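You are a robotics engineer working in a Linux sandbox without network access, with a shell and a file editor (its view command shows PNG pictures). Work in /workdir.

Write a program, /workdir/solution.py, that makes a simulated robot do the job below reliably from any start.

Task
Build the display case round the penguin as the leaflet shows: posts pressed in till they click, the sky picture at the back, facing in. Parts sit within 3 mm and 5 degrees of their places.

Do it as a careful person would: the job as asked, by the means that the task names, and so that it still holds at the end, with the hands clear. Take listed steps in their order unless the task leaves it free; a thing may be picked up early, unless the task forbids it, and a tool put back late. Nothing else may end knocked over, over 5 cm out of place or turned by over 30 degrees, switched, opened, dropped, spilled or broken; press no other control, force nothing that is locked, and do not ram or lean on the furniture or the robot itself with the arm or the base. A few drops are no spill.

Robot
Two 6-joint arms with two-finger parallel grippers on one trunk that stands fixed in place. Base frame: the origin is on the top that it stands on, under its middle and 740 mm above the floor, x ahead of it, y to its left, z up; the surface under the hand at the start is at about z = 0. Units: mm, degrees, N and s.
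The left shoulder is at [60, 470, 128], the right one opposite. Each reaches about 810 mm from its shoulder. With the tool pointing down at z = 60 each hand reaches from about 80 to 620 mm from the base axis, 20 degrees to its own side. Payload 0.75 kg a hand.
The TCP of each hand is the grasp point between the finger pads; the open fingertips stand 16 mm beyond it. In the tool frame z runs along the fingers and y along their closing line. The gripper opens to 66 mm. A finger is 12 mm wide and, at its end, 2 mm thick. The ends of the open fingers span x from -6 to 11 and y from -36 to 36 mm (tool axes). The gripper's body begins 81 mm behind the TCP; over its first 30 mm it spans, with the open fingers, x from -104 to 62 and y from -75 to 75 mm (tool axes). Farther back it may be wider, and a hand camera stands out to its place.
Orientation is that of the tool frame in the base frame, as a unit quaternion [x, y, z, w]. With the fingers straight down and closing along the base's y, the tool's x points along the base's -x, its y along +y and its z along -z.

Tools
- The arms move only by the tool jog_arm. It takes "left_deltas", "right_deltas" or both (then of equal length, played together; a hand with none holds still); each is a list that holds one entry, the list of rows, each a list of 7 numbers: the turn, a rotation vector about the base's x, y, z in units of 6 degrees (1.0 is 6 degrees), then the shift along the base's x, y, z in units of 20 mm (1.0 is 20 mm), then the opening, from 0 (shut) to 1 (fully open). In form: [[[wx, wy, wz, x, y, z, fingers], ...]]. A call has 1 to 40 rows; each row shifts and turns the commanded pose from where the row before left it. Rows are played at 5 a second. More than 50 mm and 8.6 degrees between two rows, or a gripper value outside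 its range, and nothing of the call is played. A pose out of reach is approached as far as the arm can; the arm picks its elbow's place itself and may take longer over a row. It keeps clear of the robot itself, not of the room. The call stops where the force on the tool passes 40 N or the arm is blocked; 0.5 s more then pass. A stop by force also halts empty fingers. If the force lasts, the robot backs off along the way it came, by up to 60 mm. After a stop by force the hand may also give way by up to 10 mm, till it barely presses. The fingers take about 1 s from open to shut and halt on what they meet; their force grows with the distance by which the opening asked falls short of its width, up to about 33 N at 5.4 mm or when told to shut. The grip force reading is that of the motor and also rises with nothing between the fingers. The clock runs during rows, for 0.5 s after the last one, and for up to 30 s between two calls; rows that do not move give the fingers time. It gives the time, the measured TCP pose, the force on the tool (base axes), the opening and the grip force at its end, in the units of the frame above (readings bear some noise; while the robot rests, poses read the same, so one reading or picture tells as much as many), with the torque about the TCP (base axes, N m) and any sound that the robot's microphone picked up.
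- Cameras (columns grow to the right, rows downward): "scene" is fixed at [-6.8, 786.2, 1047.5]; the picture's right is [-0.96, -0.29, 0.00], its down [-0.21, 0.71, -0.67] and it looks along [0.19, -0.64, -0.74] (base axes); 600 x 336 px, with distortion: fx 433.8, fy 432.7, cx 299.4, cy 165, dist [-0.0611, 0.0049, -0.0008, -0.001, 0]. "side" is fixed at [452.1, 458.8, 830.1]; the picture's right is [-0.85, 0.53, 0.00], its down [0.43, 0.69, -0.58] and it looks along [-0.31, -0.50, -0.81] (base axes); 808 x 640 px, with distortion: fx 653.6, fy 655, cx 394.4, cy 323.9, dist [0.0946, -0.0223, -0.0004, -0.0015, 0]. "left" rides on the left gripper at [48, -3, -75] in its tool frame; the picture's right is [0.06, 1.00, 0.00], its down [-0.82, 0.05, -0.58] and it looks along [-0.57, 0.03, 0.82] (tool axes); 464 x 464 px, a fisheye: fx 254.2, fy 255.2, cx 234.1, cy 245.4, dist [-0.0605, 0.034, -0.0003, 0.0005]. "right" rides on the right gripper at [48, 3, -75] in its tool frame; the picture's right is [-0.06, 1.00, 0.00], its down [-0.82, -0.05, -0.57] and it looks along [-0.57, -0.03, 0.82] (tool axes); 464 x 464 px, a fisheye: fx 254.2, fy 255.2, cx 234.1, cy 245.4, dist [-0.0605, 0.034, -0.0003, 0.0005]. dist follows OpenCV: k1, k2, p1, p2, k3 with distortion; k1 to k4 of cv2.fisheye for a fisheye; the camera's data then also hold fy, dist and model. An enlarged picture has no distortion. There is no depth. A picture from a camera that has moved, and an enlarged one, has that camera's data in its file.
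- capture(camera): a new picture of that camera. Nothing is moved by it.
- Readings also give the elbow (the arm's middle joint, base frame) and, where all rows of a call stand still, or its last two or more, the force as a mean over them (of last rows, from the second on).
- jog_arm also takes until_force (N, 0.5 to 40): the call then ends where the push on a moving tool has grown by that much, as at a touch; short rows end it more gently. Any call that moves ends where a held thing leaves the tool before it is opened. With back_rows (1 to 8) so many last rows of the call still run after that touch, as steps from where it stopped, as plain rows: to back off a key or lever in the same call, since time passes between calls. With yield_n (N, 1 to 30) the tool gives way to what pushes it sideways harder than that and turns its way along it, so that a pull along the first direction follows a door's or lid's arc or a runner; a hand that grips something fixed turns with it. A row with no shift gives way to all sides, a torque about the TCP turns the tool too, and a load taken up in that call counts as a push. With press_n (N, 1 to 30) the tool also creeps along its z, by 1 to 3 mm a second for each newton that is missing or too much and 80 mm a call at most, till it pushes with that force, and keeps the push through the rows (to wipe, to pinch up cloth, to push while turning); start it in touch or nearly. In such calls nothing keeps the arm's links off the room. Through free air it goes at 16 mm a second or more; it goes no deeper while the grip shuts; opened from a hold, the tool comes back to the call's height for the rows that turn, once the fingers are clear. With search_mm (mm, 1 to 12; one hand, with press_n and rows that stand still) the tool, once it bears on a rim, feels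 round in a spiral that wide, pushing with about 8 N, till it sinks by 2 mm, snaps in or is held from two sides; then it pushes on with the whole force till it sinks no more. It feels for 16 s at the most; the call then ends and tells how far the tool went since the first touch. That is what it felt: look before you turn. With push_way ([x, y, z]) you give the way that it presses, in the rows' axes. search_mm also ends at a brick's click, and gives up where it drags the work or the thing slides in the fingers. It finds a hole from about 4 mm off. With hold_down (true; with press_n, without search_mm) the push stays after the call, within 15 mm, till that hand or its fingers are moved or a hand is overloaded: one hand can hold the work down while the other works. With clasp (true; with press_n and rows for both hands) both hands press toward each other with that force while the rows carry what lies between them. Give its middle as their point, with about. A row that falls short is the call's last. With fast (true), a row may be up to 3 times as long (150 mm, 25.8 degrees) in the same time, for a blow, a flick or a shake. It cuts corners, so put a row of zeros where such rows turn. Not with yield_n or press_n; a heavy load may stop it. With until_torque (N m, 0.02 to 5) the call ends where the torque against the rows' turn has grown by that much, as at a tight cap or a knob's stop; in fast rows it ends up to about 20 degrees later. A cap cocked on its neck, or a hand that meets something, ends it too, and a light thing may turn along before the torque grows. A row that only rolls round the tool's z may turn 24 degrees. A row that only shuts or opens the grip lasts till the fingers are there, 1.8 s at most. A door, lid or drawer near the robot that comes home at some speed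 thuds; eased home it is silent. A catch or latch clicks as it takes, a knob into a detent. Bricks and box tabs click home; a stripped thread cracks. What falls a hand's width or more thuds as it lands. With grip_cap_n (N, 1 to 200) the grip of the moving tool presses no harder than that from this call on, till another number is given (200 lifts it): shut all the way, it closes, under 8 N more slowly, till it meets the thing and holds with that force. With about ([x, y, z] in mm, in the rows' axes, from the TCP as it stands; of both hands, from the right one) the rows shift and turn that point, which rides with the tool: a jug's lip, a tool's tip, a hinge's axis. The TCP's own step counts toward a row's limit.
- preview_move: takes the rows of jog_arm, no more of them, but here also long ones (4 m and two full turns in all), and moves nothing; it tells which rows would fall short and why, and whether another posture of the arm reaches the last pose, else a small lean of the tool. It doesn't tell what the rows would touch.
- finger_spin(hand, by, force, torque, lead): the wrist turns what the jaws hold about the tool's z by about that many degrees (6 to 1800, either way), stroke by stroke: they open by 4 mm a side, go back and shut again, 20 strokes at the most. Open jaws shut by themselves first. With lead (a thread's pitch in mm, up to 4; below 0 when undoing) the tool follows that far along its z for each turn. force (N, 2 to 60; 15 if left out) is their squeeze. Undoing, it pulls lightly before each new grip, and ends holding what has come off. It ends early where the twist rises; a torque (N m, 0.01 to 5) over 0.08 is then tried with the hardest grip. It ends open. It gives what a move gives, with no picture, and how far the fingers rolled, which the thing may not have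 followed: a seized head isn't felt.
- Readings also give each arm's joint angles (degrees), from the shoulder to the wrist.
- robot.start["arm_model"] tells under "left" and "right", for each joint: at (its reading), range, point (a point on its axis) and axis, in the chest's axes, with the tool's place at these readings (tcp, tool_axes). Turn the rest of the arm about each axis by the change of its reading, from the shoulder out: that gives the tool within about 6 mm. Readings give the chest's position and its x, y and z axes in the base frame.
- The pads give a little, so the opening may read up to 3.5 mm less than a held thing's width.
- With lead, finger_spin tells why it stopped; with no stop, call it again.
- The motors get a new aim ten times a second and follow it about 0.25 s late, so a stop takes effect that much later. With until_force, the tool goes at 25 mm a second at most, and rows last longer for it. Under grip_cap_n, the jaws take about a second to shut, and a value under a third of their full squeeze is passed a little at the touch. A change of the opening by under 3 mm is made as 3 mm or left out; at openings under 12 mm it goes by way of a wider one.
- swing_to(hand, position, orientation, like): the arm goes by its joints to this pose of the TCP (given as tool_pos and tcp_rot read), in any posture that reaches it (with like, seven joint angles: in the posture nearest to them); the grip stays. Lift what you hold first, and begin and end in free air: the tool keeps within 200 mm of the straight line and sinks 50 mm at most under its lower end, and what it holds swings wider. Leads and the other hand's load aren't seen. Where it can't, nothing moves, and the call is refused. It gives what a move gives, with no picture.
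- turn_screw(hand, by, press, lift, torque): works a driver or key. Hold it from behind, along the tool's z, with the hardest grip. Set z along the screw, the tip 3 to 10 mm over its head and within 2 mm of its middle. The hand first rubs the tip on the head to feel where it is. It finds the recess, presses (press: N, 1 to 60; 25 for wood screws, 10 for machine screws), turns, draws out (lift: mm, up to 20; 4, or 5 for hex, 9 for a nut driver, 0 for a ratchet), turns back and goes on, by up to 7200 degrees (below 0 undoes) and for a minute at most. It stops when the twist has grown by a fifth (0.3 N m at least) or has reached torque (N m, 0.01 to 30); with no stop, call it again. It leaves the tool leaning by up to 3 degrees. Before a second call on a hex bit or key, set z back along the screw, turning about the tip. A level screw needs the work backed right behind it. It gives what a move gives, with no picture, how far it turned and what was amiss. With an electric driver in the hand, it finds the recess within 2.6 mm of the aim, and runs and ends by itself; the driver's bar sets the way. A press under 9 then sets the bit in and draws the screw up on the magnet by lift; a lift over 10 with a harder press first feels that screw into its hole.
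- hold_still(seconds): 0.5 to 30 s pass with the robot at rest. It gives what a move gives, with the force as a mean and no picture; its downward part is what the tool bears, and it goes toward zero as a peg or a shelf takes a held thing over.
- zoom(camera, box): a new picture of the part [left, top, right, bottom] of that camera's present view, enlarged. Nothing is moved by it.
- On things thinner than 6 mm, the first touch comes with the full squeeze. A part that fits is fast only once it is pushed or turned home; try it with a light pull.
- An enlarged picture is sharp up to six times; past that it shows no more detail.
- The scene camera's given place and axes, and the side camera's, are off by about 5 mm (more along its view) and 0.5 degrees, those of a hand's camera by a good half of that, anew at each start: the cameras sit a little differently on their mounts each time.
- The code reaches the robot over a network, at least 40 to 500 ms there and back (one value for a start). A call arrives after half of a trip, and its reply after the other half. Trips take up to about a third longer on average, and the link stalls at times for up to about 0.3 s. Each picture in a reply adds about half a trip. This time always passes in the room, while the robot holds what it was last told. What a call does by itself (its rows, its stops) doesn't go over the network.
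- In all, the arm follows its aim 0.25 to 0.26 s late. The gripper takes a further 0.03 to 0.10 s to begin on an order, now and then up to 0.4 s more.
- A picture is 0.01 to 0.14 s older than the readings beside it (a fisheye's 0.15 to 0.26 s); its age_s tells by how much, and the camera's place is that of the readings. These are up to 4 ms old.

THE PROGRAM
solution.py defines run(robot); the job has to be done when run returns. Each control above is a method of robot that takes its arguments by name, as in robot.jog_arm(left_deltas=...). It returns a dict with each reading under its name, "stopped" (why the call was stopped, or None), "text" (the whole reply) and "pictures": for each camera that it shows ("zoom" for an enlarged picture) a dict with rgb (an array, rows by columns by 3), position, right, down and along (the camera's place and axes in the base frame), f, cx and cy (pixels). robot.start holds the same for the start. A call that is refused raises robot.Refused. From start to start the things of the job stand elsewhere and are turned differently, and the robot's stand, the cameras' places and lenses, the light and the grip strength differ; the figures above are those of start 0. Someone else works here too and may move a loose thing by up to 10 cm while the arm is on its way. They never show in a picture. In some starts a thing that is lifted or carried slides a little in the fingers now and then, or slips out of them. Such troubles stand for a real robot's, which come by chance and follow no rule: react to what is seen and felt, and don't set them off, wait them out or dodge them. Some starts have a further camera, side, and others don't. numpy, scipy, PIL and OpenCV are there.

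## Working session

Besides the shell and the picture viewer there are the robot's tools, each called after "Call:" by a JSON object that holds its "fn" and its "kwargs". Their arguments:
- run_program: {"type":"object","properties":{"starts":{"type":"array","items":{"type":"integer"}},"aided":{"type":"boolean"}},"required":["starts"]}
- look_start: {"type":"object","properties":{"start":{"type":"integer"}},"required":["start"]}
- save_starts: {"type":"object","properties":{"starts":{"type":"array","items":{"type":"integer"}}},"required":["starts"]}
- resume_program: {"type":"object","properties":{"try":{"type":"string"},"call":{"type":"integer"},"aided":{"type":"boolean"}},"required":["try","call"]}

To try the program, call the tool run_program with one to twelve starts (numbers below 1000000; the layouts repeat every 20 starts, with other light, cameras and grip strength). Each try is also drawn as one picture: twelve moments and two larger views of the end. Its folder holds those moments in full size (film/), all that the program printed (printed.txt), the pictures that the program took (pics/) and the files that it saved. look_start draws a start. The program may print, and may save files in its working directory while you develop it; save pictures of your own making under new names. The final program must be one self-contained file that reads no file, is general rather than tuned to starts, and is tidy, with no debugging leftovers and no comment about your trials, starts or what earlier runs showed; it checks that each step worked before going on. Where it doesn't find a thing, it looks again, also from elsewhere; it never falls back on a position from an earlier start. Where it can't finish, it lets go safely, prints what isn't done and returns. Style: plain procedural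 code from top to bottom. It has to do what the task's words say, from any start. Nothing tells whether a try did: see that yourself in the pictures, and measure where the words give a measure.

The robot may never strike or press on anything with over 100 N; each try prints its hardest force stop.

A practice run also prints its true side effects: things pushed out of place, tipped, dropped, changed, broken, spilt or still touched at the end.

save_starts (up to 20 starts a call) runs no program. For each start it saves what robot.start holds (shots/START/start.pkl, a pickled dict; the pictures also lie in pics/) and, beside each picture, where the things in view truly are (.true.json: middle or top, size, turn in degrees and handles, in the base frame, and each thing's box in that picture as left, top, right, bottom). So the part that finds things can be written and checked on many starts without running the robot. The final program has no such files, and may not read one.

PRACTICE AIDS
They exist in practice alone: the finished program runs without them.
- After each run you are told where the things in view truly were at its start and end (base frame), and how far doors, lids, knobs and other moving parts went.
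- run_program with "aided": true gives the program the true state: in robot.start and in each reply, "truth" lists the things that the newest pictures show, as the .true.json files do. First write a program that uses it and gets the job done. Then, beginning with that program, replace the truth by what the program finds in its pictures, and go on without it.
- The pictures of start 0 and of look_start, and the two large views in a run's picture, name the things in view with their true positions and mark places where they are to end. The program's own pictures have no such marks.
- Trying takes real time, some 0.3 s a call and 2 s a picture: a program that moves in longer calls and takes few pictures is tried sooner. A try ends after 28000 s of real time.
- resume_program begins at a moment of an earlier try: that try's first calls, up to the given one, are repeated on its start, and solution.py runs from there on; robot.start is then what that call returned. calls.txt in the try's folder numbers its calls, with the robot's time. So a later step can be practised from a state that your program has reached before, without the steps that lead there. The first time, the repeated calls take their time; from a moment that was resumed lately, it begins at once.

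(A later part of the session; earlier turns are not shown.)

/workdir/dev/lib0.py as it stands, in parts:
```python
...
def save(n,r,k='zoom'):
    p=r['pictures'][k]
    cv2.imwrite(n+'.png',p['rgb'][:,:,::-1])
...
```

Call:
{"fn": "run_program", "kwargs": {"starts": [700,701,702,703,704,705,706,707,708,709,710,711]}}

```text
start 700: the program ran to its end; ended at 938 s after 706 calls; force stops 0; side effects: none; picture: runs/050_start700/film.png
truly, at the start (base frame, mm): sky pane middle [370.0, -215.0, 68.0], turned -90.0 degrees; clear pane middle [310.0, -215.0, 68.0], turned -90.0 degrees; clear pane middle [250.0, -215.0, 68.0], turned -90.0 degrees; clear pane middle [190.0, -215.0, 68.0], turned -90.0 degrees; case lid middle [154.0, 174.0, 22.0], turned 0.0 degrees; grooved corner post middle [355.0, 290.0, 75.0], turned -90.0 degrees; grooved corner post middle [355.0, 235.0, 75.0], turned -90.0 degrees; grooved corner post middle [355.0, 180.0, 75.0], turned -90.0 degrees; grooved corner post middle [355.0, 125.0, 75.0], turned -90.0 degrees; penguin plinth middle [275.0, 0.0, 54.0], turned -90.0 degrees; blue work board middle [295.0, 0.0, 16.0], turned -90.0 degrees; display case leaflet middle [577.0, 21.0, 133.0], turned -92.0 degrees
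truly, at the end (base frame, mm): sky pane middle [326.0, 0.0, 86.0], turned -90.0 degrees; clear pane middle [275.0, -52.0, 86.0], turned 180.0 degrees; clear pane middle [222.0, 0.0, 86.0], turned -90.0 degrees; clear pane middle [275.0, 52.0, 86.0], turned 0.0 degrees; case lid middle [275.0, 0.0, 154.0], turned 0.0 degrees; grooved corner post middle [327.0, -52.0, 83.0], turned -90.0 degrees; grooved corner post middle [223.0, -52.0, 83.0], turned -90.0 degrees; grooved corner post middle [223.0, 52.0, 83.0], turned -90.0 degrees; grooved corner post middle [327.0, 52.0, 83.0], turned -90.0 degrees; penguin plinth middle [275.0, 0.0, 54.0], turned -90.0 degrees; blue work board middle [295.0, 0.0, 16.0], turned -90.0 degrees; display case leaflet middle [577.0, 21.0, 133.0], turned -92.0 degrees; clay doughnut middle [240.0, 580.0, 9.0], turned 90.0 degrees
The display case is built.

start 701: the program ran to its end; ended at 905 s after 715 calls; force stops 0; side effects: none; picture: runs/050_start701/film.png
truly, at the start (base frame, mm): sky pane middle [420.0, -165.0, 68.0], turned -90.0 degrees; clear pane middle [360.0, -165.0, 68.0], turned -90.0 degrees; clear pane middle [300.0, -165.0, 68.0], turned -90.0 degrees; clear pane middle [240.0, -165.0, 68.0], turned -90.0 degrees; case lid middle [256.0, 329.0, 22.0], turned -93.0 degrees; grooved corner post middle [405.0, 340.0, 75.0], turned -90.0 degrees; grooved corner post middle [405.0, 285.0, 75.0], turned -90.0 degrees; grooved corner post middle [405.0, 230.0, 75.0], turned -90.0 degrees; grooved corner post middle [405.0, 175.0, 75.0], turned -90.0 degrees; penguin plinth middle [325.0, 50.0, 54.0], turned -90.0 degrees; blue work board middle [345.0, 50.0, 16.0], turned -90.0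 degrees; display case leaflet middle [634.0, -27.0, 133.0], turned -90.0 degrees; clay doughnut middle [290.0, 630.0, 9.0], turned 90.0 degrees
truly, at the end (base frame, mm): sky pane middle [376.0, 51.0, 86.0], turned -91.0 degrees; clear pane middle [324.0, 0.0, 86.0], turned 179.0 degrees; clear pane middle [272.0, 53.0, 86.0], turned -90.0 degrees; clear pane middle [324.0, 103.0, 86.0], turned -1.0 degrees; case lid middle [325.0, 51.0, 154.0], turned -91.0 degrees; grooved corner post middle [376.0, -1.0, 83.0], turned -91.0 degrees; grooved corner post middle [272.0, 0.0, 83.0], turned -90.0 degrees; grooved corner post middle [273.0, 104.0, 83.0], turned -90.0 degrees; grooved corner post middle [377.0, 103.0, 83.0], turned -90.0 degrees; penguin plinth middle [324.0, 52.0, 54.0], turned -91.0 degrees; blue work board middle [345.0, 50.0, 16.0], turned -90.0 degrees; display case leaflet middle [634.0, -27.0, 133.0], turned -90.0 degrees; clay doughnut middle [290.0, 630.0, 9.0], turned 90.0 degrees
truly, parts that move: pink mailer right inner wall turns from 90 (shut) to 0 (open) degrees: 0 at the start, 0 to 0 on the way, 0 at the end
The display case is built.

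start 702: the program ran to its end; ended at 894 s after 709 calls; force stops 0; side effects: none; picture: runs/050_start702/film.png
truly, at the start (base frame, mm): sky pane middle [370.0, -215.0, 68.0], turned -90.0 degrees; clear pane middle [310.0, -215.0, 68.0], turned -90.0 degrees; clear pane middle [250.0, -215.0, 68.0], turned -90.0 degrees; clear pane middle [190.0, -215.0, 68.0], turned -90.0 degrees; case lid middle [248.0, 233.0, 22.0], turned 88.0 degrees; grooved corner post middle [355.0, 290.0, 75.0], turned -90.0 degrees; grooved corner post middle [355.0, 235.0, 75.0], turned -90.0 degrees; grooved corner post middle [355.0, 180.0, 75.0], turned -90.0 degrees; grooved corner post middle [355.0, 125.0, 75.0], turned -90.0 degrees; penguin plinth middle [275.0, 0.0, 54.0], turned -90.0 degrees; blue work board middle [295.0, 0.0, 16.0], turned -90.0 degrees; display case leaflet middle [574.0, -40.0, 133.0], turned -87.0 degrees
truly, at the end (base frame, mm): sky pane middle [327.0, 1.0, 86.0], turned -90.0 degrees; clear pane middle [275.0, -52.0, 86.0], turned -180.0 degrees; clear pane middle [223.0, 1.0, 86.0], turned -90.0 degrees; clear pane middle [275.0, 52.0, 86.0], turned 0.0 degrees; case lid middle [276.0, 0.0, 154.0], turned 90.0 degrees; grooved corner post middle [327.0, -52.0, 83.0], turned -89.0 degrees; grooved corner post middle [223.0, -51.0, 83.0], turned -89.0 degrees; grooved corner post middle [223.0, 53.0, 83.0], turned -89.0 degrees; grooved corner post middle [327.0, 52.0, 83.0], turned -90.0 degrees; penguin plinth middle [275.0, 1.0, 54.0], turned -90.0 degrees; blue work board middle [295.0, 0.0, 16.0], turned -90.0 degrees; display case leaflet middle [574.0, -40.0, 133.0], turned -87.0 degrees; clay doughnut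 middle [240.0, 580.0, 9.0], turned 90.0 degrees
The display case is built.

start 703: the program ran to its end; ended at 801 s after 711 calls; force stops 0; side effects: none; picture: runs/050_start703/film.png
truly, at the start (base frame, mm): sky pane middle [370.0, -215.0, 68.0], turned -90.0 degrees; clear pane middle [310.0, -215.0, 68.0], turned -90.0 degrees; clear pane middle [250.0, -215.0, 68.0], turned -90.0 degrees; clear pane middle [190.0, -215.0, 68.0], turned -90.0 degrees; case lid middle [152.0, 248.0, 22.0], turned 100.0 degrees; grooved corner post middle [355.0, 290.0, 75.0], turned -90.0 degrees; grooved corner post middle [355.0, 235.0, 75.0], turned -90.0 degrees; grooved corner post middle [355.0, 180.0, 75.0], turned -90.0 degrees; grooved corner post middle [355.0, 125.0, 75.0], turned -90.0 degrees; penguin plinth middle [275.0, 0.0, 54.0], turned -90.0 degrees; blue work board middle [295.0, 0.0, 16.0], turned -90.0 degrees; display case leaflet middle [580.0, 15.0, 133.0], turned -87.0 degrees
truly, at the end (base frame, mm): sky pane middle [327.0, 0.0, 86.0], turned -90.0 degrees; clear pane middle [275.0, -51.0, 86.0], turned 180.0 degrees; clear pane middle [223.0, 1.0, 86.0], turned -90.0 degrees; clear pane middle [275.0, 52.0, 86.0], turned 0.0 degrees; case lid middle [275.0, 0.0, 154.0], turned 90.0 degrees; grooved corner post middle [327.0, -52.0, 83.0], turned -90.0 degrees; grooved corner post middle [223.0, -52.0, 83.0], turned -90.0 degrees; grooved corner post middle [223.0, 52.0, 83.0], turned -90.0 degrees; grooved corner post middle [327.0, 52.0, 83.0], turned -90.0 degrees; penguin plinth middle [275.0, 0.0, 54.0], turned -90.0 degrees; blue work board middle [295.0, 0.0, 16.0], turned -90.0 degrees; display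 case leaflet middle [580.0, 15.0, 133.0], turned -87.0 degrees; clay doughnut middle [240.0, 580.0, 9.0], turned 90.0 degrees
truly, parts that move: pink mailer right inner wall turns from 90 (shut) to 0 (open) degrees: 0 at the start, 0 to 0 on the way, 0 at the end
The display case is built.

start 704: the program ran to its end; ended at 893 s after 722 calls; force stops 0; side effects: none; picture: runs/050_start704/film.png
truly, at the start (base frame, mm): sky pane middle [370.0, -215.0, 68.0], turned -90.0 degrees; clear pane middle [310.0, -215.0, 68.0], turned -90.0 degrees; clear pane middle [250.0, -215.0, 68.0], turned -90.0 degrees; clear pane middle [190.0, -215.0, 68.0], turned -90.0 degrees; case lid middle [247.0, 302.0, 22.0], turned 169.0 degrees; grooved corner post middle [355.0, 290.0, 75.0], turned -90.0 degrees; grooved corner post middle [355.0, 235.0, 75.0], turned -90.0 degrees; grooved corner post middle [355.0, 180.0, 75.0], turned -90.0 degrees; grooved corner post middle [355.0, 125.0, 75.0], turned -90.0 degrees; penguin plinth middle [275.0, 0.0, 54.0], turned -90.0 degrees; blue work board middle [295.0, 0.0, 16.0], turned -90.0 degrees; display case leaflet middle [582.0, 33.0, 133.0], turned -90.0 degrees; clay doughnut middle [240.0, 580.0, 9.0], turned 90.0 degrees
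truly, at the end (base frame, mm): sky pane middle [327.0, 1.0, 86.0], turned -90.0 degrees; clear pane middle [275.0, -51.0, 86.0], turned -180.0 degrees; clear pane middle [222.0, 1.0, 86.0], turned -90.0 degrees; clear pane middle [275.0, 53.0, 86.0], turned 0.0 degrees; case lid middle [275.0, 0.0, 154.0], turned -180.0 degrees; grooved corner post middle [327.0, -51.0, 83.0], turned -89.0 degrees; grooved corner post middle [223.0, -51.0, 83.0], turned -89.0 degrees; grooved corner post middle [223.0, 53.0, 83.0], turned -90.0 degrees; grooved corner post middle [327.0, 53.0, 83.0], turned -90.0 degrees; penguin plinth middle [275.0, 1.0, 54.0], turned -90.0 degrees; blue work board middle [295.0, 0.0, 16.0], turned -90.0 degrees; display case leaflet middle [582.0, 33.0, 133.0], turned -90.0 degrees; clay doughnut middle [240.0, 580.0, 9.0], turned 90.0 degrees
truly, parts that move: pink mailer right inner wall turns from 90 (shut) to 0 (open) degrees: 0 at the start, 0 to 0 on the way, 0 at the end; pink mailer right wall top turns from 90 (shut) to 0 (open) degrees: 0 at the start, 0 to 0 on the way, 0 at the end
The display case is built.

start 705: the program ran to its end; ended at 321 s after 234 calls; force stops 0; side effects: none; picture: runs/050_start705/film.png
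truly, at the start (base frame, mm): sky pane middle [420.0, -165.0, 68.0], turned -90.0 degrees; clear pane middle [360.0, -165.0, 68.0], turned -90.0 degrees; clear pane middle [300.0, -165.0, 68.0], turned -90.0 degrees; clear pane middle [240.0, -165.0, 68.0], turned -90.0 degrees; case lid middle [221.0, 277.0, 22.0], turned -37.0 degrees; grooved corner post middle [405.0, 340.0, 75.0], turned -90.0 degrees; grooved corner post middle [405.0, 285.0, 75.0], turned -90.0 degrees; grooved corner post middle [405.0, 230.0, 75.0], turned -90.0 degrees; grooved corner post middle [405.0, 175.0, 75.0], turned -90.0 degrees; penguin plinth middle [325.0, 50.0, 54.0], turned -90.0 degrees; blue work board middle [345.0, 50.0, 16.0], turned -90.0 degrees; display case leaflet middle [621.0, -8.0, 133.0], turned -93.0 degrees
truly, at the end (base frame, mm): sky pane middle [420.0, -165.0, 68.0], turned -90.0 degrees; clear pane middle [360.0, -165.0, 68.0], turned -90.0 degrees; clear pane middle [300.0, -165.0, 68.0], turned -90.0 degrees; clear pane middle [240.0, -165.0, 68.0], turned -90.0 degrees; case lid middle [221.0, 277.0, 22.0], turned -37.0 degrees; grooved corner post middle [362.0, 378.0, 24.0], turned 41.0 degrees; grooved corner post middle [405.0, 285.0, 75.0], turned -90.0 degrees; grooved corner post middle [405.0, 230.0, 75.0], turned -90.0 degrees; grooved corner post middle [405.0, 175.0, 75.0], turned -90.0 degrees; penguin plinth middle [325.0, 50.0, 54.0], turned -90.0 degrees; blue work board middle [345.0, 50.0, 16.0], turned -90.0 degrees; display case leaflet middle [621.0, -8.0, 133.0], turned -93.0 degrees; clay doughnut middle [290.0, 630.0, 9.0], turned 90.0 degrees
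Stopped, since a post cannot be gripped. Not done: back right post, front right post, front left post, back left post, sky pane, left pane, right pane, front pane, lid.

start 706: the program ran to its end; ended at 788 s after 737 calls; force stops 0; side effects: none; picture: runs/050_start706/film.png
truly, at the start (base frame, mm): sky pane middle [370.0, -215.0, 68.0], turned -90.0 degrees; clear pane middle [310.0, -215.0, 68.0], turned -90.0 degrees; clear pane middle [250.0, -215.0, 68.0], turned -90.0 degrees; clear pane middle [190.0, -215.0, 68.0], turned -90.0 degrees; case lid middle [147.0, 248.0, 22.0], turned -118.0 degrees; grooved corner post middle [355.0, 290.0, 75.0], turned -90.0 degrees; grooved corner post middle [355.0, 235.0, 75.0], turned -90.0 degrees; grooved corner post middle [355.0, 180.0, 75.0], turned -90.0 degrees; grooved corner post middle [355.0, 125.0, 75.0], turned -90.0 degrees; penguin plinth middle [275.0, 0.0, 54.0], turned -90.0 degrees; blue work board middle [295.0, 0.0, 16.0], turned -90.0 degrees; display case leaflet middle [564.0, 65.0, 133.0], turned -90.0 degrees
truly, at the end (base frame, mm): sky pane middle [326.0, 1.0, 86.0], turned -90.0 degrees; clear pane middle [275.0, -52.0, 86.0], turned -179.0 degrees; clear pane middle [222.0, 0.0, 86.0], turned -90.0 degrees; clear pane middle [274.0, 52.0, 86.0], turned 0.0 degrees; case lid middle [275.0, 0.0, 154.0], turned -90.0 degrees; grooved corner post middle [327.0, -52.0, 83.0], turned -89.0 degrees; grooved corner post middle [223.0, -52.0, 83.0], turned -89.0 degrees; grooved corner post middle [222.0, 52.0, 83.0], turned -90.0 degrees; grooved corner post middle [326.0, 52.0, 83.0], turned -89.0 degrees; penguin plinth middle [274.0, 0.0, 54.0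], turned -90.0 degrees; blue work board middle [295.0, 0.0, 16.0], turned -90.0 degrees; display case leaflet middle [564.0, 65.0, 133.0], turned -90.0 degrees; clay doughnut middle [240.0, 580.0, 9.0], turned 90.0 degrees
truly, parts that move: pink mailer right inner wall turns from 90 (shut) to 0 (open) degrees: 0 at the start, 0 to 0 on the way, 0 at the end
The display case is built.

start 707: the program ran to its end; ended at 839 s after 731 calls; force stops 0; side effects: none; picture: runs/050_start707/film.png
truly, at the start (base frame, mm): sky pane middle [420.0, -265.0, 68.0], turned -90.0 degrees; clear pane middle [360.0, -265.0, 68.0], turned -90.0 degrees; clear pane middle [300.0, -265.0, 68.0], turned -90.0 degrees; clear pane middle [240.0, -265.0, 68.0], turned -90.0 degrees; case lid middle [263.0, 218.0, 22.0], turned 65.0 degrees; grooved corner post middle [405.0, 240.0, 75.0], turned -90.0 degrees; grooved corner post middle [405.0, 185.0, 75.0], turned -90.0 degrees; grooved corner post middle [405.0, 130.0, 75.0], turned -90.0 degrees; grooved corner post middle [405.0, 75.0, 75.0], turned -90.0 degrees; penguin plinth middle [325.0, -50.0, 54.0], turned -90.0 degrees; blue work board middle [345.0, -50.0, 16.0], turned -90.0 degrees; display case leaflet middle [628.0, 2.0, 133.0], turned -91.0 degrees
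truly, at the end (base frame, mm): sky pane middle [375.0, -49.0, 86.0], turned -91.0 degrees; clear pane middle [323.0, -100.0, 86.0], turned 180.0 degrees; clear pane middle [271.0, -47.0, 86.0], turned -91.0 degrees; clear pane middle [324.0, 4.0, 86.0], turned 180.0 degrees; case lid middle [324.0, -49.0, 154.0], turned 90.0 degrees; grooved corner post middle [375.0, -101.0, 83.0], turned -89.0 degrees; grooved corner post middle [271.0, -100.0, 83.0], turned -89.0 degrees; grooved corner post middle [272.0, 4.0, 83.0], turned -90.0 degrees; grooved corner post middle [376.0, 3.0, 83.0], turned -90.0 degrees; penguin plinth middle [323.0, -48.0, 54.0], turned -91.0 degrees; blue work board middle [345.0, -50.0, 16.0], turned -90.0 degrees; display case leaflet middle [628.0, 2.0, 133.0], turned -91.0 degrees; clay doughnut middle [290.0, 530.0, 9.0], turned 90.0 degrees
The display case is built.

start 708: the program ran to its end; ended at 967 s after 723 calls; force stops 0; side effects: none; picture: runs/050_start708/film.png
truly, at the start (base frame, mm): sky pane middle [370.0, -165.0, 68.0], turned -90.0 degrees; clear pane middle [310.0, -165.0, 68.0], turned -90.0 degrees; clear pane middle [250.0, -165.0, 68.0], turned -90.0 degrees; clear pane middle [190.0, -165.0, 68.0], turned -90.0 degrees; case lid middle [228.0, 353.0, 22.0], turned 89.0 degrees; grooved corner post middle [355.0, 340.0, 75.0], turned -90.0 degrees; grooved corner post middle [355.0, 285.0, 75.0], turned -90.0 degrees; grooved corner post middle [355.0, 230.0, 75.0], turned -90.0 degrees; grooved corner post middle [355.0, 175.0, 75.0], turned -90.0 degrees; penguin plinth middle [275.0, 50.0, 54.0], turned -90.0 degrees; blue work board middle [295.0, 50.0, 16.0], turned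 -90.0 degrees; display case leaflet middle [576.0, 70.0, 133.0], turned -89.0 degrees; clay doughnut middle [240.0, 630.0, 9.0], turned 90.0 degrees
truly, at the end (base frame, mm): sky pane middle [328.0, 51.0, 86.0], turned -90.0 degrees; clear pane middle [275.0, -1.0, 86.0], turned -180.0 degrees; clear pane middle [223.0, 50.0, 86.0], turned -90.0 degrees; clear pane middle [275.0, 103.0, 86.0], turned 0.0 degrees; case lid middle [276.0, 50.0, 154.0], turned 90.0 degrees; grooved corner post middle [328.0, -1.0, 83.0], turned -90.0 degrees; grooved corner post middle [224.0, -1.0, 83.0], turned -90.0 degrees; grooved corner post middle [223.0, 103.0, 83.0], turned -90.0 degrees; grooved corner post middle [327.0, 103.0, 83.0], turned -90.0 degrees; penguin plinth middle [275.0, 51.0, 54.0], turned -90.0 degrees; blue work board middle [295.0, 50.0, 16.0], turned -90.0 degrees; display case leaflet middle [576.0, 70.0, 133.0], turned -89.0 degrees; clay doughnut middle [240.0, 630.0, 9.0], turned 90.0 degrees
truly, parts that move: pink mailer right back ear turns from 90 (shut) to 0 (open) degrees: 0 at the start, 0 to 0 on the way, 0 at the end; pink mailer right lid wing turns from 90 (shut) to 0 (open) degrees: 0 at the start, 0 to 0 on the way, 0 at the end
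The display case is built.

start 709: the program ran to its end; ended at 838 s after 710 calls; force stops 0; side effects: none; picture: runs/050_start709/film.png
truly, at the start (base frame, mm): sky pane middle [370.0, -215.0, 68.0], turned -90.0 degrees; clear pane middle [310.0, -215.0, 68.0], turned -90.0 degrees; clear pane middle [250.0, -215.0, 68.0], turned -90.0 degrees; clear pane middle [190.0, -215.0, 68.0], turned -90.0 degrees; case lid middle [137.0, 234.0, 21.0], turned 140.0 degrees; grooved corner post middle [355.0, 290.0, 75.0], turned -90.0 degrees; grooved corner post middle [355.0, 235.0, 75.0], turned -90.0 degrees; grooved corner post middle [355.0, 180.0, 75.0], turned -90.0 degrees; grooved corner post middle [355.0, 125.0, 75.0], turned -90.0 degrees; penguin plinth middle [275.0, 0.0, 54.0], turned -90.0 degrees; blue work board middle [295.0, 0.0, 16.0], turned -90.0 degrees; display case leaflet middle [571.0, 7.0, 133.0], turned -89.0 degrees
truly, at the end (base frame, mm): sky pane middle [325.0, 2.0, 86.0], turned -89.0 degrees; clear pane middle [275.0, -50.0, 86.0], turned -178.0 degrees; clear pane middle [222.0, 1.0, 86.0], turned -89.0 degrees; clear pane middle [273.0, 54.0, 86.0], turned 1.0 degrees; case lid middle [274.0, 1.0, 154.0], turned 91.0 degrees; grooved corner post middle [327.0, -49.0, 83.0], turned -89.0 degrees; grooved corner post middle [223.0, -52.0, 83.0], turned -88.0 degrees; grooved corner post middle [221.0, 52.0, 83.0], turned -89.0 degrees; grooved corner post middle [324.0, 55.0, 83.0], turned -89.0 degrees; penguin plinth middle [274.0, 2.0, 54.0], turned -89.0 degrees; blue work board middle [295.0, 0.0, 16.0], turned -90.0 degrees; display case leaflet middle [571.0, 7.0, 133.0], turned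 -89.0 degrees; clay doughnut middle [240.0, 580.0, 9.0], turned 90.0 degrees
truly, parts that move: pink mailer right inner wall turns from 90 (shut) to 0 (open) degrees: 0 at the start, 0 to 0 on the way, 0 at the end
The display case is built.

start 710: the program ran to its end; ended at 794 s after 740 calls; force stops 0; side effects: none; picture: runs/050_start710/film.png
truly, at the start (base frame, mm): sky pane middle [420.0, -165.0, 68.0], turned -90.0 degrees; clear pane middle [360.0, -165.0, 68.0], turned -90.0 degrees; clear pane middle [300.0, -165.0, 68.0], turned -90.0 degrees; clear pane middle [240.0, -165.0, 68.0], turned -90.0 degrees; case lid middle [237.0, 310.0, 22.0], turned 174.0 degrees; grooved corner post middle [405.0, 340.0, 75.0], turned -90.0 degrees; grooved corner post middle [405.0, 285.0, 75.0], turned -90.0 degrees; grooved corner post middle [405.0, 230.0, 75.0], turned -90.0 degrees; grooved corner post middle [405.0, 175.0, 75.0], turned -90.0 degrees; penguin plinth middle [325.0, 50.0, 54.0], turned -90.0 degrees; blue work board middle [345.0, 50.0, 16.0], turned -90.0 degrees; display case leaflet middle [612.0, 50.0, 133.0], turned -89.0 degrees
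truly, at the end (base frame, mm): sky pane middle [376.0, 50.0, 86.0], turned -90.0 degrees; clear pane middle [325.0, -2.0, 86.0], turned 180.0 degrees; clear pane middle [272.0, 50.0, 86.0], turned -90.0 degrees; clear pane middle [324.0, 103.0, 86.0], turned 0.0 degrees; case lid middle [325.0, 50.0, 154.0], turned -180.0 degrees; grooved corner post middle [376.0, -2.0, 83.0], turned -90.0 degrees; grooved corner post middle [272.0, -2.0, 83.0], turned -90.0 degrees; grooved corner post middle [272.0, 102.0, 83.0], turned -90.0 degrees; grooved corner post middle [376.0, 102.0, 83.0], turned -90.0 degrees; penguin plinth middle [324.0, 50.0, 54.0], turned -90.0 degrees; blue work board middle [345.0, 50.0, 16.0], turned -90.0 degrees; display case leaflet middle [612.0, 50.0, 133.0], turned -89.0 degrees; clay doughnut middle [290.0, 630.0, 9.0], turned 90.0 degrees
The display case is built.

start 711: the program ran to its end; ended at 1073 s after 716 calls; force stops 0; side effects: none; picture: runs/050_start711/film.png
truly, at the start (base frame, mm): sky pane middle [420.0, -165.0, 68.0], turned -90.0 degrees; clear pane middle [360.0, -165.0, 68.0], turned -90.0 degrees; clear pane middle [300.0, -165.0, 68.0], turned -90.0 degrees; clear pane middle [240.0, -165.0, 68.0], turned -90.0 degrees; case lid middle [247.0, 271.0, 22.0], turned -17.0 degrees; grooved corner post middle [405.0, 340.0, 75.0], turned -90.0 degrees; grooved corner post middle [405.0, 285.0, 75.0], turned -90.0 degrees; grooved corner post middle [405.0, 230.0, 75.0], turned -90.0 degrees; grooved corner post middle [405.0, 175.0, 75.0], turned -90.0 degrees; penguin plinth middle [325.0, 50.0, 54.0], turned -90.0 degrees; blue work board middle [345.0, 50.0, 16.0], turned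 -90.0 degrees; display case leaflet middle [628.0, -30.0, 133.0], turned -94.0 degrees
truly, at the end (base frame, mm): sky pane middle [377.0, 51.0, 86.0], turned -90.0 degrees; clear pane middle [325.0, -2.0, 86.0], turned -180.0 degrees; clear pane middle [273.0, 51.0, 86.0], turned -90.0 degrees; clear pane middle [325.0, 102.0, 86.0], turned 0.0 degrees; case lid middle [325.0, 50.0, 154.0], turned 0.0 degrees; grooved corner post middle [377.0, -2.0, 83.0], turned -90.0 degrees; grooved corner post middle [273.0, -1.0, 83.0], turned -90.0 degrees; grooved corner post middle [273.0, 103.0, 83.0], turned -90.0 degrees; grooved corner post middle [377.0, 102.0, 83.0], turned -90.0 degrees; penguin plinth middle [325.0, 51.0, 54.0], turned -90.0 degrees; blue work board middle [345.0, 50.0, 16.0], turned -90.0 degrees; display case leaflet middle [628.0, -30.0, 133.0], turned -94.0 degrees; clay doughnut middle [290.0, 630.0, 9.0], turned 90.0 degrees
The display case is built.
```

```bash
cd /workdir; md5sum solution.py; ls runs/050_start705 runs/050_start705/film; cut -c1-170 runs/050_start705/calls.txt | head -110
```

```text
415745037f42006d2ce72ee5c506d8b8  solution.py
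runs/050_start705:
calls.txt
film
film.png
pics
printed.txt
solution.py

runs/050_start705/film:
00_0s.png
01_19s.png
02_42s.png
03_61s.png
04_84s.png
05_101s.png
06_128s.png
07_154s.png
08_194s.png
09_229s.png
10_287s.png
11_321s.png
1 2.2 s jog_arm
2 2.4 s capture
3 2.7 s capture
4 7.3 s jog_arm
5 7.5 s capture
6 7.7 s capture
7 11.8 s jog_arm
8 11.9 s capture
9 13.6 s jog_arm
10 14.5 s jog_arm
11 18.7 s jog_arm
12 20.2 s jog_arm
13 21.1 s jog_arm
14 24.9 s jog_arm
15 25.0 s capture
16 28.7 s jog_arm
17 31.2 s jog_arm
18 31.3 s capture
19 32.8 s jog_arm
20 34.5 s jog_arm
21 34.7 s capture
22 35.9 s jog_arm
23 37.0 s jog_arm
24 38.1 s jog_arm
25 39.1 s jog_arm
26 40.2 s jog_arm
27 41.3 s jog_arm
28 42.4 s jog_arm
29 43.5 s jog_arm
30 45.3 s jog_arm
31 47.0 s jog_arm
32 49.4 s jog_arm
33 51.1 s jog_arm
34 53.2 s jog_arm
35 54.8 s hold_still
36 56.7 s jog_arm
37 57.9 s jog_arm
38 59.2 s jog_arm
39 61.4 s jog_arm
40 63.7 s jog_arm
41 64.5 s jog_arm
42 67.0 s jog_arm
43 67.1 s capture
44 70.8 s jog_arm
45 72.0 s jog_arm
46 72.2 s capture
47 75.5 s jog_arm
48 75.7 s capture
49 77.4 s jog_arm
50 77.6 s capture
51 78.0 s zoom
52 81.2 s jog_arm
53 81.3 s capture
54 81.7 s zoom
55 84.5 s jog_arm
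56 84.6 s capture
57 86.1 s jog_arm
58 87.7 s jog_arm
59 87.9 s capture
60 89.2 s jog_arm
61 90.2 s jog_arm
62 91.3 s jog_arm
63 92.4 s jog_arm
64 93.4 s jog_arm
65 94.5 s jog_arm
66 95.5 s jog_arm
67 97.4 s jog_arm
68 99.0 s jog_arm
69 100.9 s jog_arm
70 102.6 s jog_arm
71 102.7 s capture
72 103.7 s jog_arm
73 106.0 s jog_arm
74 106.1 s capture
75 107.4 s jog_arm
76 108.4 s jog_arm
77 109.5 s jog_arm
78 110.5 s jog_arm
79 111.6 s jog_arm
80 112.6 s jog_arm
81 113.7 s jog_arm
82 115.5 s jog_arm
83 117.2 s jog_arm
84 119.3 s jog_arm
85 121.0 s jog_arm
86 121.1 s capture
87 122.2 s jog_arm
88 124.4 s jog_arm
89 124.6 s capture
90 125.8 s jog_arm
91 126.9 s jog_arm
92 127.9 s jog_arm
93 129.0 s jog_arm
94 130.1 s jog_arm
95 131.2 s jog_arm
96 132.4 s jog_arm
97 134.2 s jog_arm
98 135.9 s jog_arm
99 138.0 s jog_arm
100 141.4 s jog_arm
101 142.7 s jog_arm
102 144.9 s jog_arm
103 147.2 s jog_arm
104 148.0 s jog_arm
105 150.5 s jog_arm
106 150.7 s capture
107 154.2 s jog_arm
108 155.4 s jog_arm
109 155.5 s capture
110 158.8 s jog_arm
```

View /workdir/runs/050_start705/film.png

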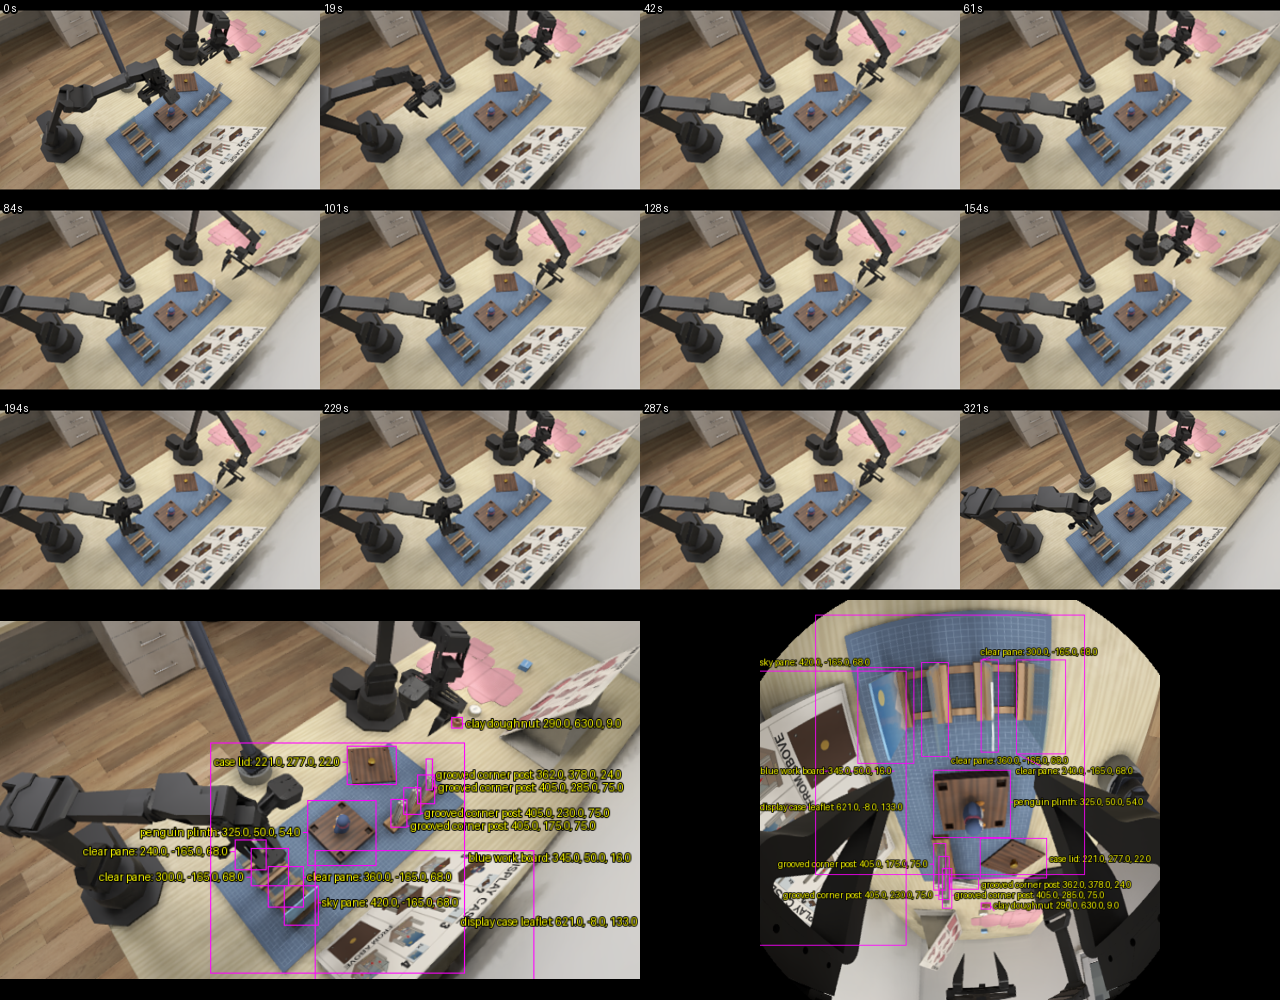

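View /workdir/runs/050_start711/film.png

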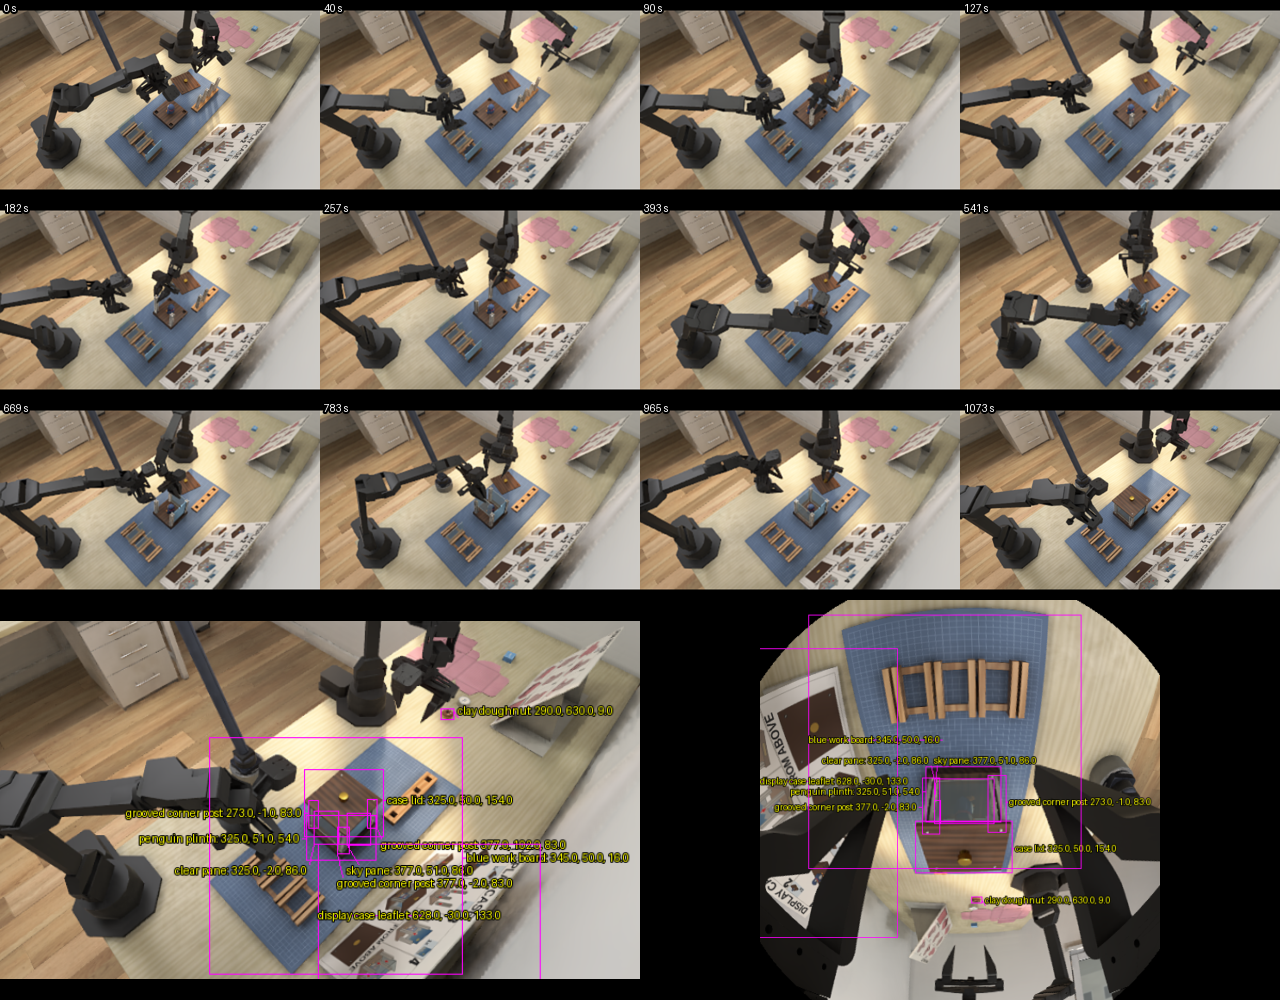

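```bash
cd /workdir; ls runs/050_start705/pics | head -50; cat dev/sm | head -30; ls dev
```

```text
000_left.json
000_left.png
000_right.json
000_right.png
000_scene.json
000_scene.png
000_side.json
000_side.png
002_left.json
002_left.png
003_left.json
003_left.png
006_right.json
006_right.png
007_right.json
007_right.png
009_right.json
009_right.png
019_left.json
019_left.png
023_left.json
023_left.png
026_left.json
026_left.png
054_left.json
054_left.png
058_left.json
058_left.png
060_left.json
060_left.png
063_left.json
063_left.png
064_zoom.json
064_zoom.png
066_left.json
066_left.png
067_zoom.json
067_zoom.png
070_left.json
070_left.png
073_left.json
073_left.png
088_left.json
088_left.png
091_left.json
091_left.png
106_left.json
106_left.png
109_left.json
109_left.png
#!/bin/bash
# sm BATCH : one line of events for each try
for r in /workdir/runs/$1*; do echo -n "${r##*start}: "; grep -E "POST|PANE|LID|clicked|peck|NOT|home|FINAL|TROUBLE|RETRY|LOST|MOVED|!!|fingers" $r/say.txt | sed 's/  */ /g; s/^ //' | awk '$4=="POST"{printf "P "; next} $4=="PANE"{printf "| %s%s ",$5,substr($6,1,1); next} $4=="LID"{printf "| LID "; next} $4=="clicked"{if($5!="True")printf "noclick "; next} /snap/{next} $4=="home"{if($5<0.15)printf "h%s ",$5; next} $4=="fingers"{if($5<0.85)printf "f%s ",$5; next} $4=="FINAL"{$1=$2=$3=$4=""; printf "%s", $0; next} {$2=""; printf "<%s> ", $0}'; echo; done
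common.py
e10.py
e9.py
ed.py
entry.py
k1.py
k2.py
kin.py
lib0.py
lidoff
lint.py
looks
m_left.png
m_right.png
m_scene.png
m_side.png
mont.py
nm.py
o101.pkl
o102.txt
o110.pkl
o117.pkl
o119.pkl
o71.txt
o73.pkl
o74.pkl
o77.npy
o81.pkl
o84.pkl
o85.pkl
o94.pkl
o95.pkl
poses006.pkl
poses007.pkl
poses6.pkl
r1.py
sm
sol.py
sv
t.png
t1.py
t10.py
t100.py
t101.py
t102.py
t103.py
t104.py
t105.py
t106.py
t107.py
t108.py
t109.py
t11.py
t110.py
t111.py
t112.py
t113.py
t114.py
t115.py
t116.py
t117.py
t118.py
t119.py
t12.py
t120.py
t121.py
t122.py
t123.py
t13.py
t14.py
t15.py
t16.py
t17.py
t18.py
t19.py
t2.py
t20.py
t21.py
t22.py
t23.py
t24.py
t25.py
t26.py
t27.py
t28.py
t29.py
t3.py
t30.py
t31.py
t32.py
t4.py
t40.py
t41.py
t42.py
t43.py
t44.py
t45.py
t46.py
t47.py
t48.py
t5.py
t50.py
t51.py
t52.py
t53.py
t54.py
t55.py
t56.py
t57.py
t58.py
t59.py
t6.py
t60.py
t61.py
t62.py
t63.py
t64.py
t65.py
t66.py
t67.py
t7.py
t70.py
t71.py
t72.py
t73.py
t74.py
t75.py
t76.py
t77.py
t78.py
t79.py
t80.py
t81.py
t82.py
t83.py
t84.py
t85.py
t86.py
t87.py
t88.py
t89.py
t9.py
t90.py
t91.py
t92.py
t93.py
t94.py
t95.py
t96.py
u.py
v0.py
v1.py
v2.py
```

```bash
cd /workdir; python3 - <<'E'
from PIL import Image
p='runs/050_start705/pics/'
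names=['026_left','054_left','058_left','060_left','064_zoom','067_zoom']
ims=[Image.open(p+n+'.png').convert('RGB').resize((560,560)) for n in names]
m=Image.new('RGB',(1680,1120))
for i,im in enumerate(ims): m.paste(im,((i%3)*560,(i//3)*560))
m.save('dev/m705.png')
E
```

```text
(no output)
```

View /workdir/dev/m705.png

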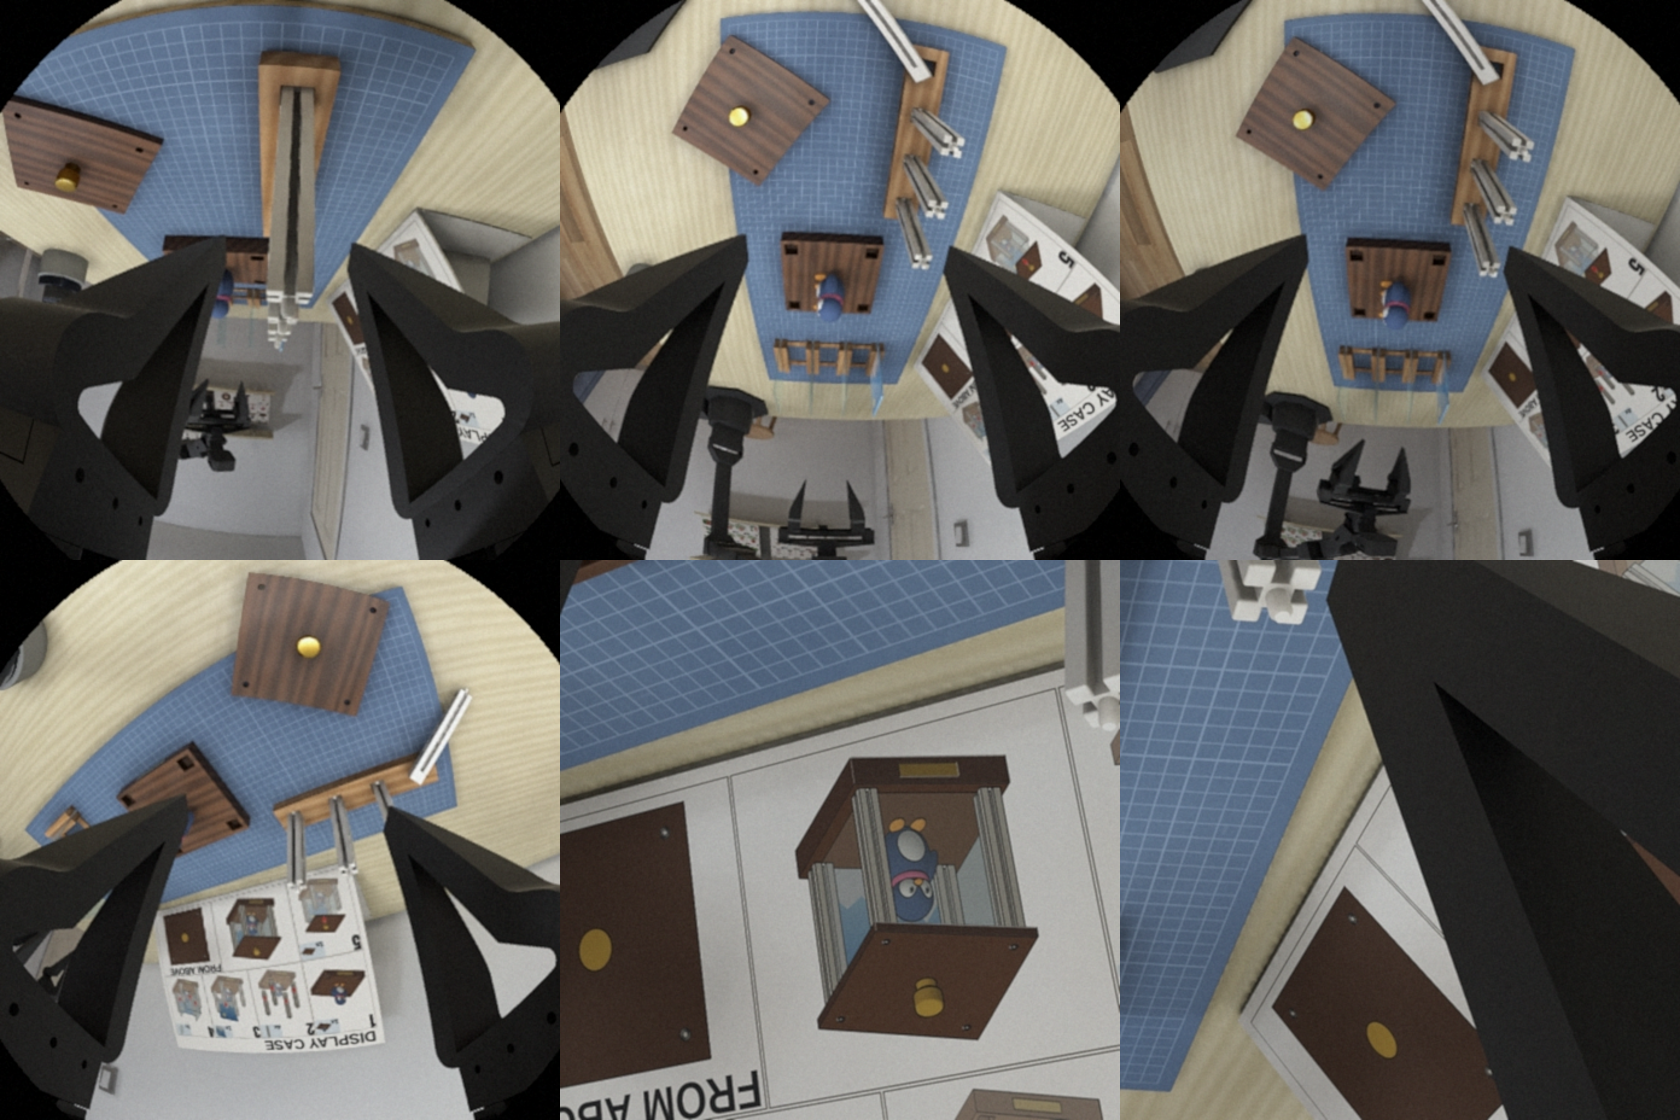

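```bash
cd /workdir; for r in runs/*_start*; do if [ -f $r/calls.txt ]; then n=$(grep -c hold_still $r/calls.txt); if [ $n -gt 0 ]; then echo "$(basename $r) holds=$n first=$(grep -m1 hold_still $r/calls.txt | cut -d' ' -f1-2) calls=$(wc -l < $r/calls.txt) :: $(tail -1 $r/printed.txt | cut -c1-90)"; fi; fi; done | tail -70; ls runs | wc -l
```

```text
004_start4 holds=1 first=71 63.2 calls=72 :: left hand would fall short: row 1 (row 1: the arm is stretched; short by 274.0 mm and 0.0 
007_start15 holds=40 first=4 10.0 calls=130 :: creep 25.0 [ 0.3  1.2 -0.9] [-0.42, 1.11, 0.5]
032_start311 holds=1 first=580 652.9 calls=828 :: The display case is built.
032_start313 holds=1 first=675 986.9 calls=720 :: The display case is built.
034_start319 holds=1 first=493 700.3 calls=759 :: The display case is built.
039_start506 holds=1 first=95 118.1 calls=264 :: Stopped, since a post is not in its rack. Not done: front right post, front left post, bac
044_start616 holds=1 first=462 568.2 calls=666 :: Stopped, since a pane is not in its rack. Not done: right pane, front pane, lid.
049_start616 holds=1 first=462 568.2 calls=846 :: The display case is built.
050_start705 holds=1 first=35 54.8 calls=234 :: Stopped, since a post cannot be gripped. Not done: back right post, front right post, fron
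219
```

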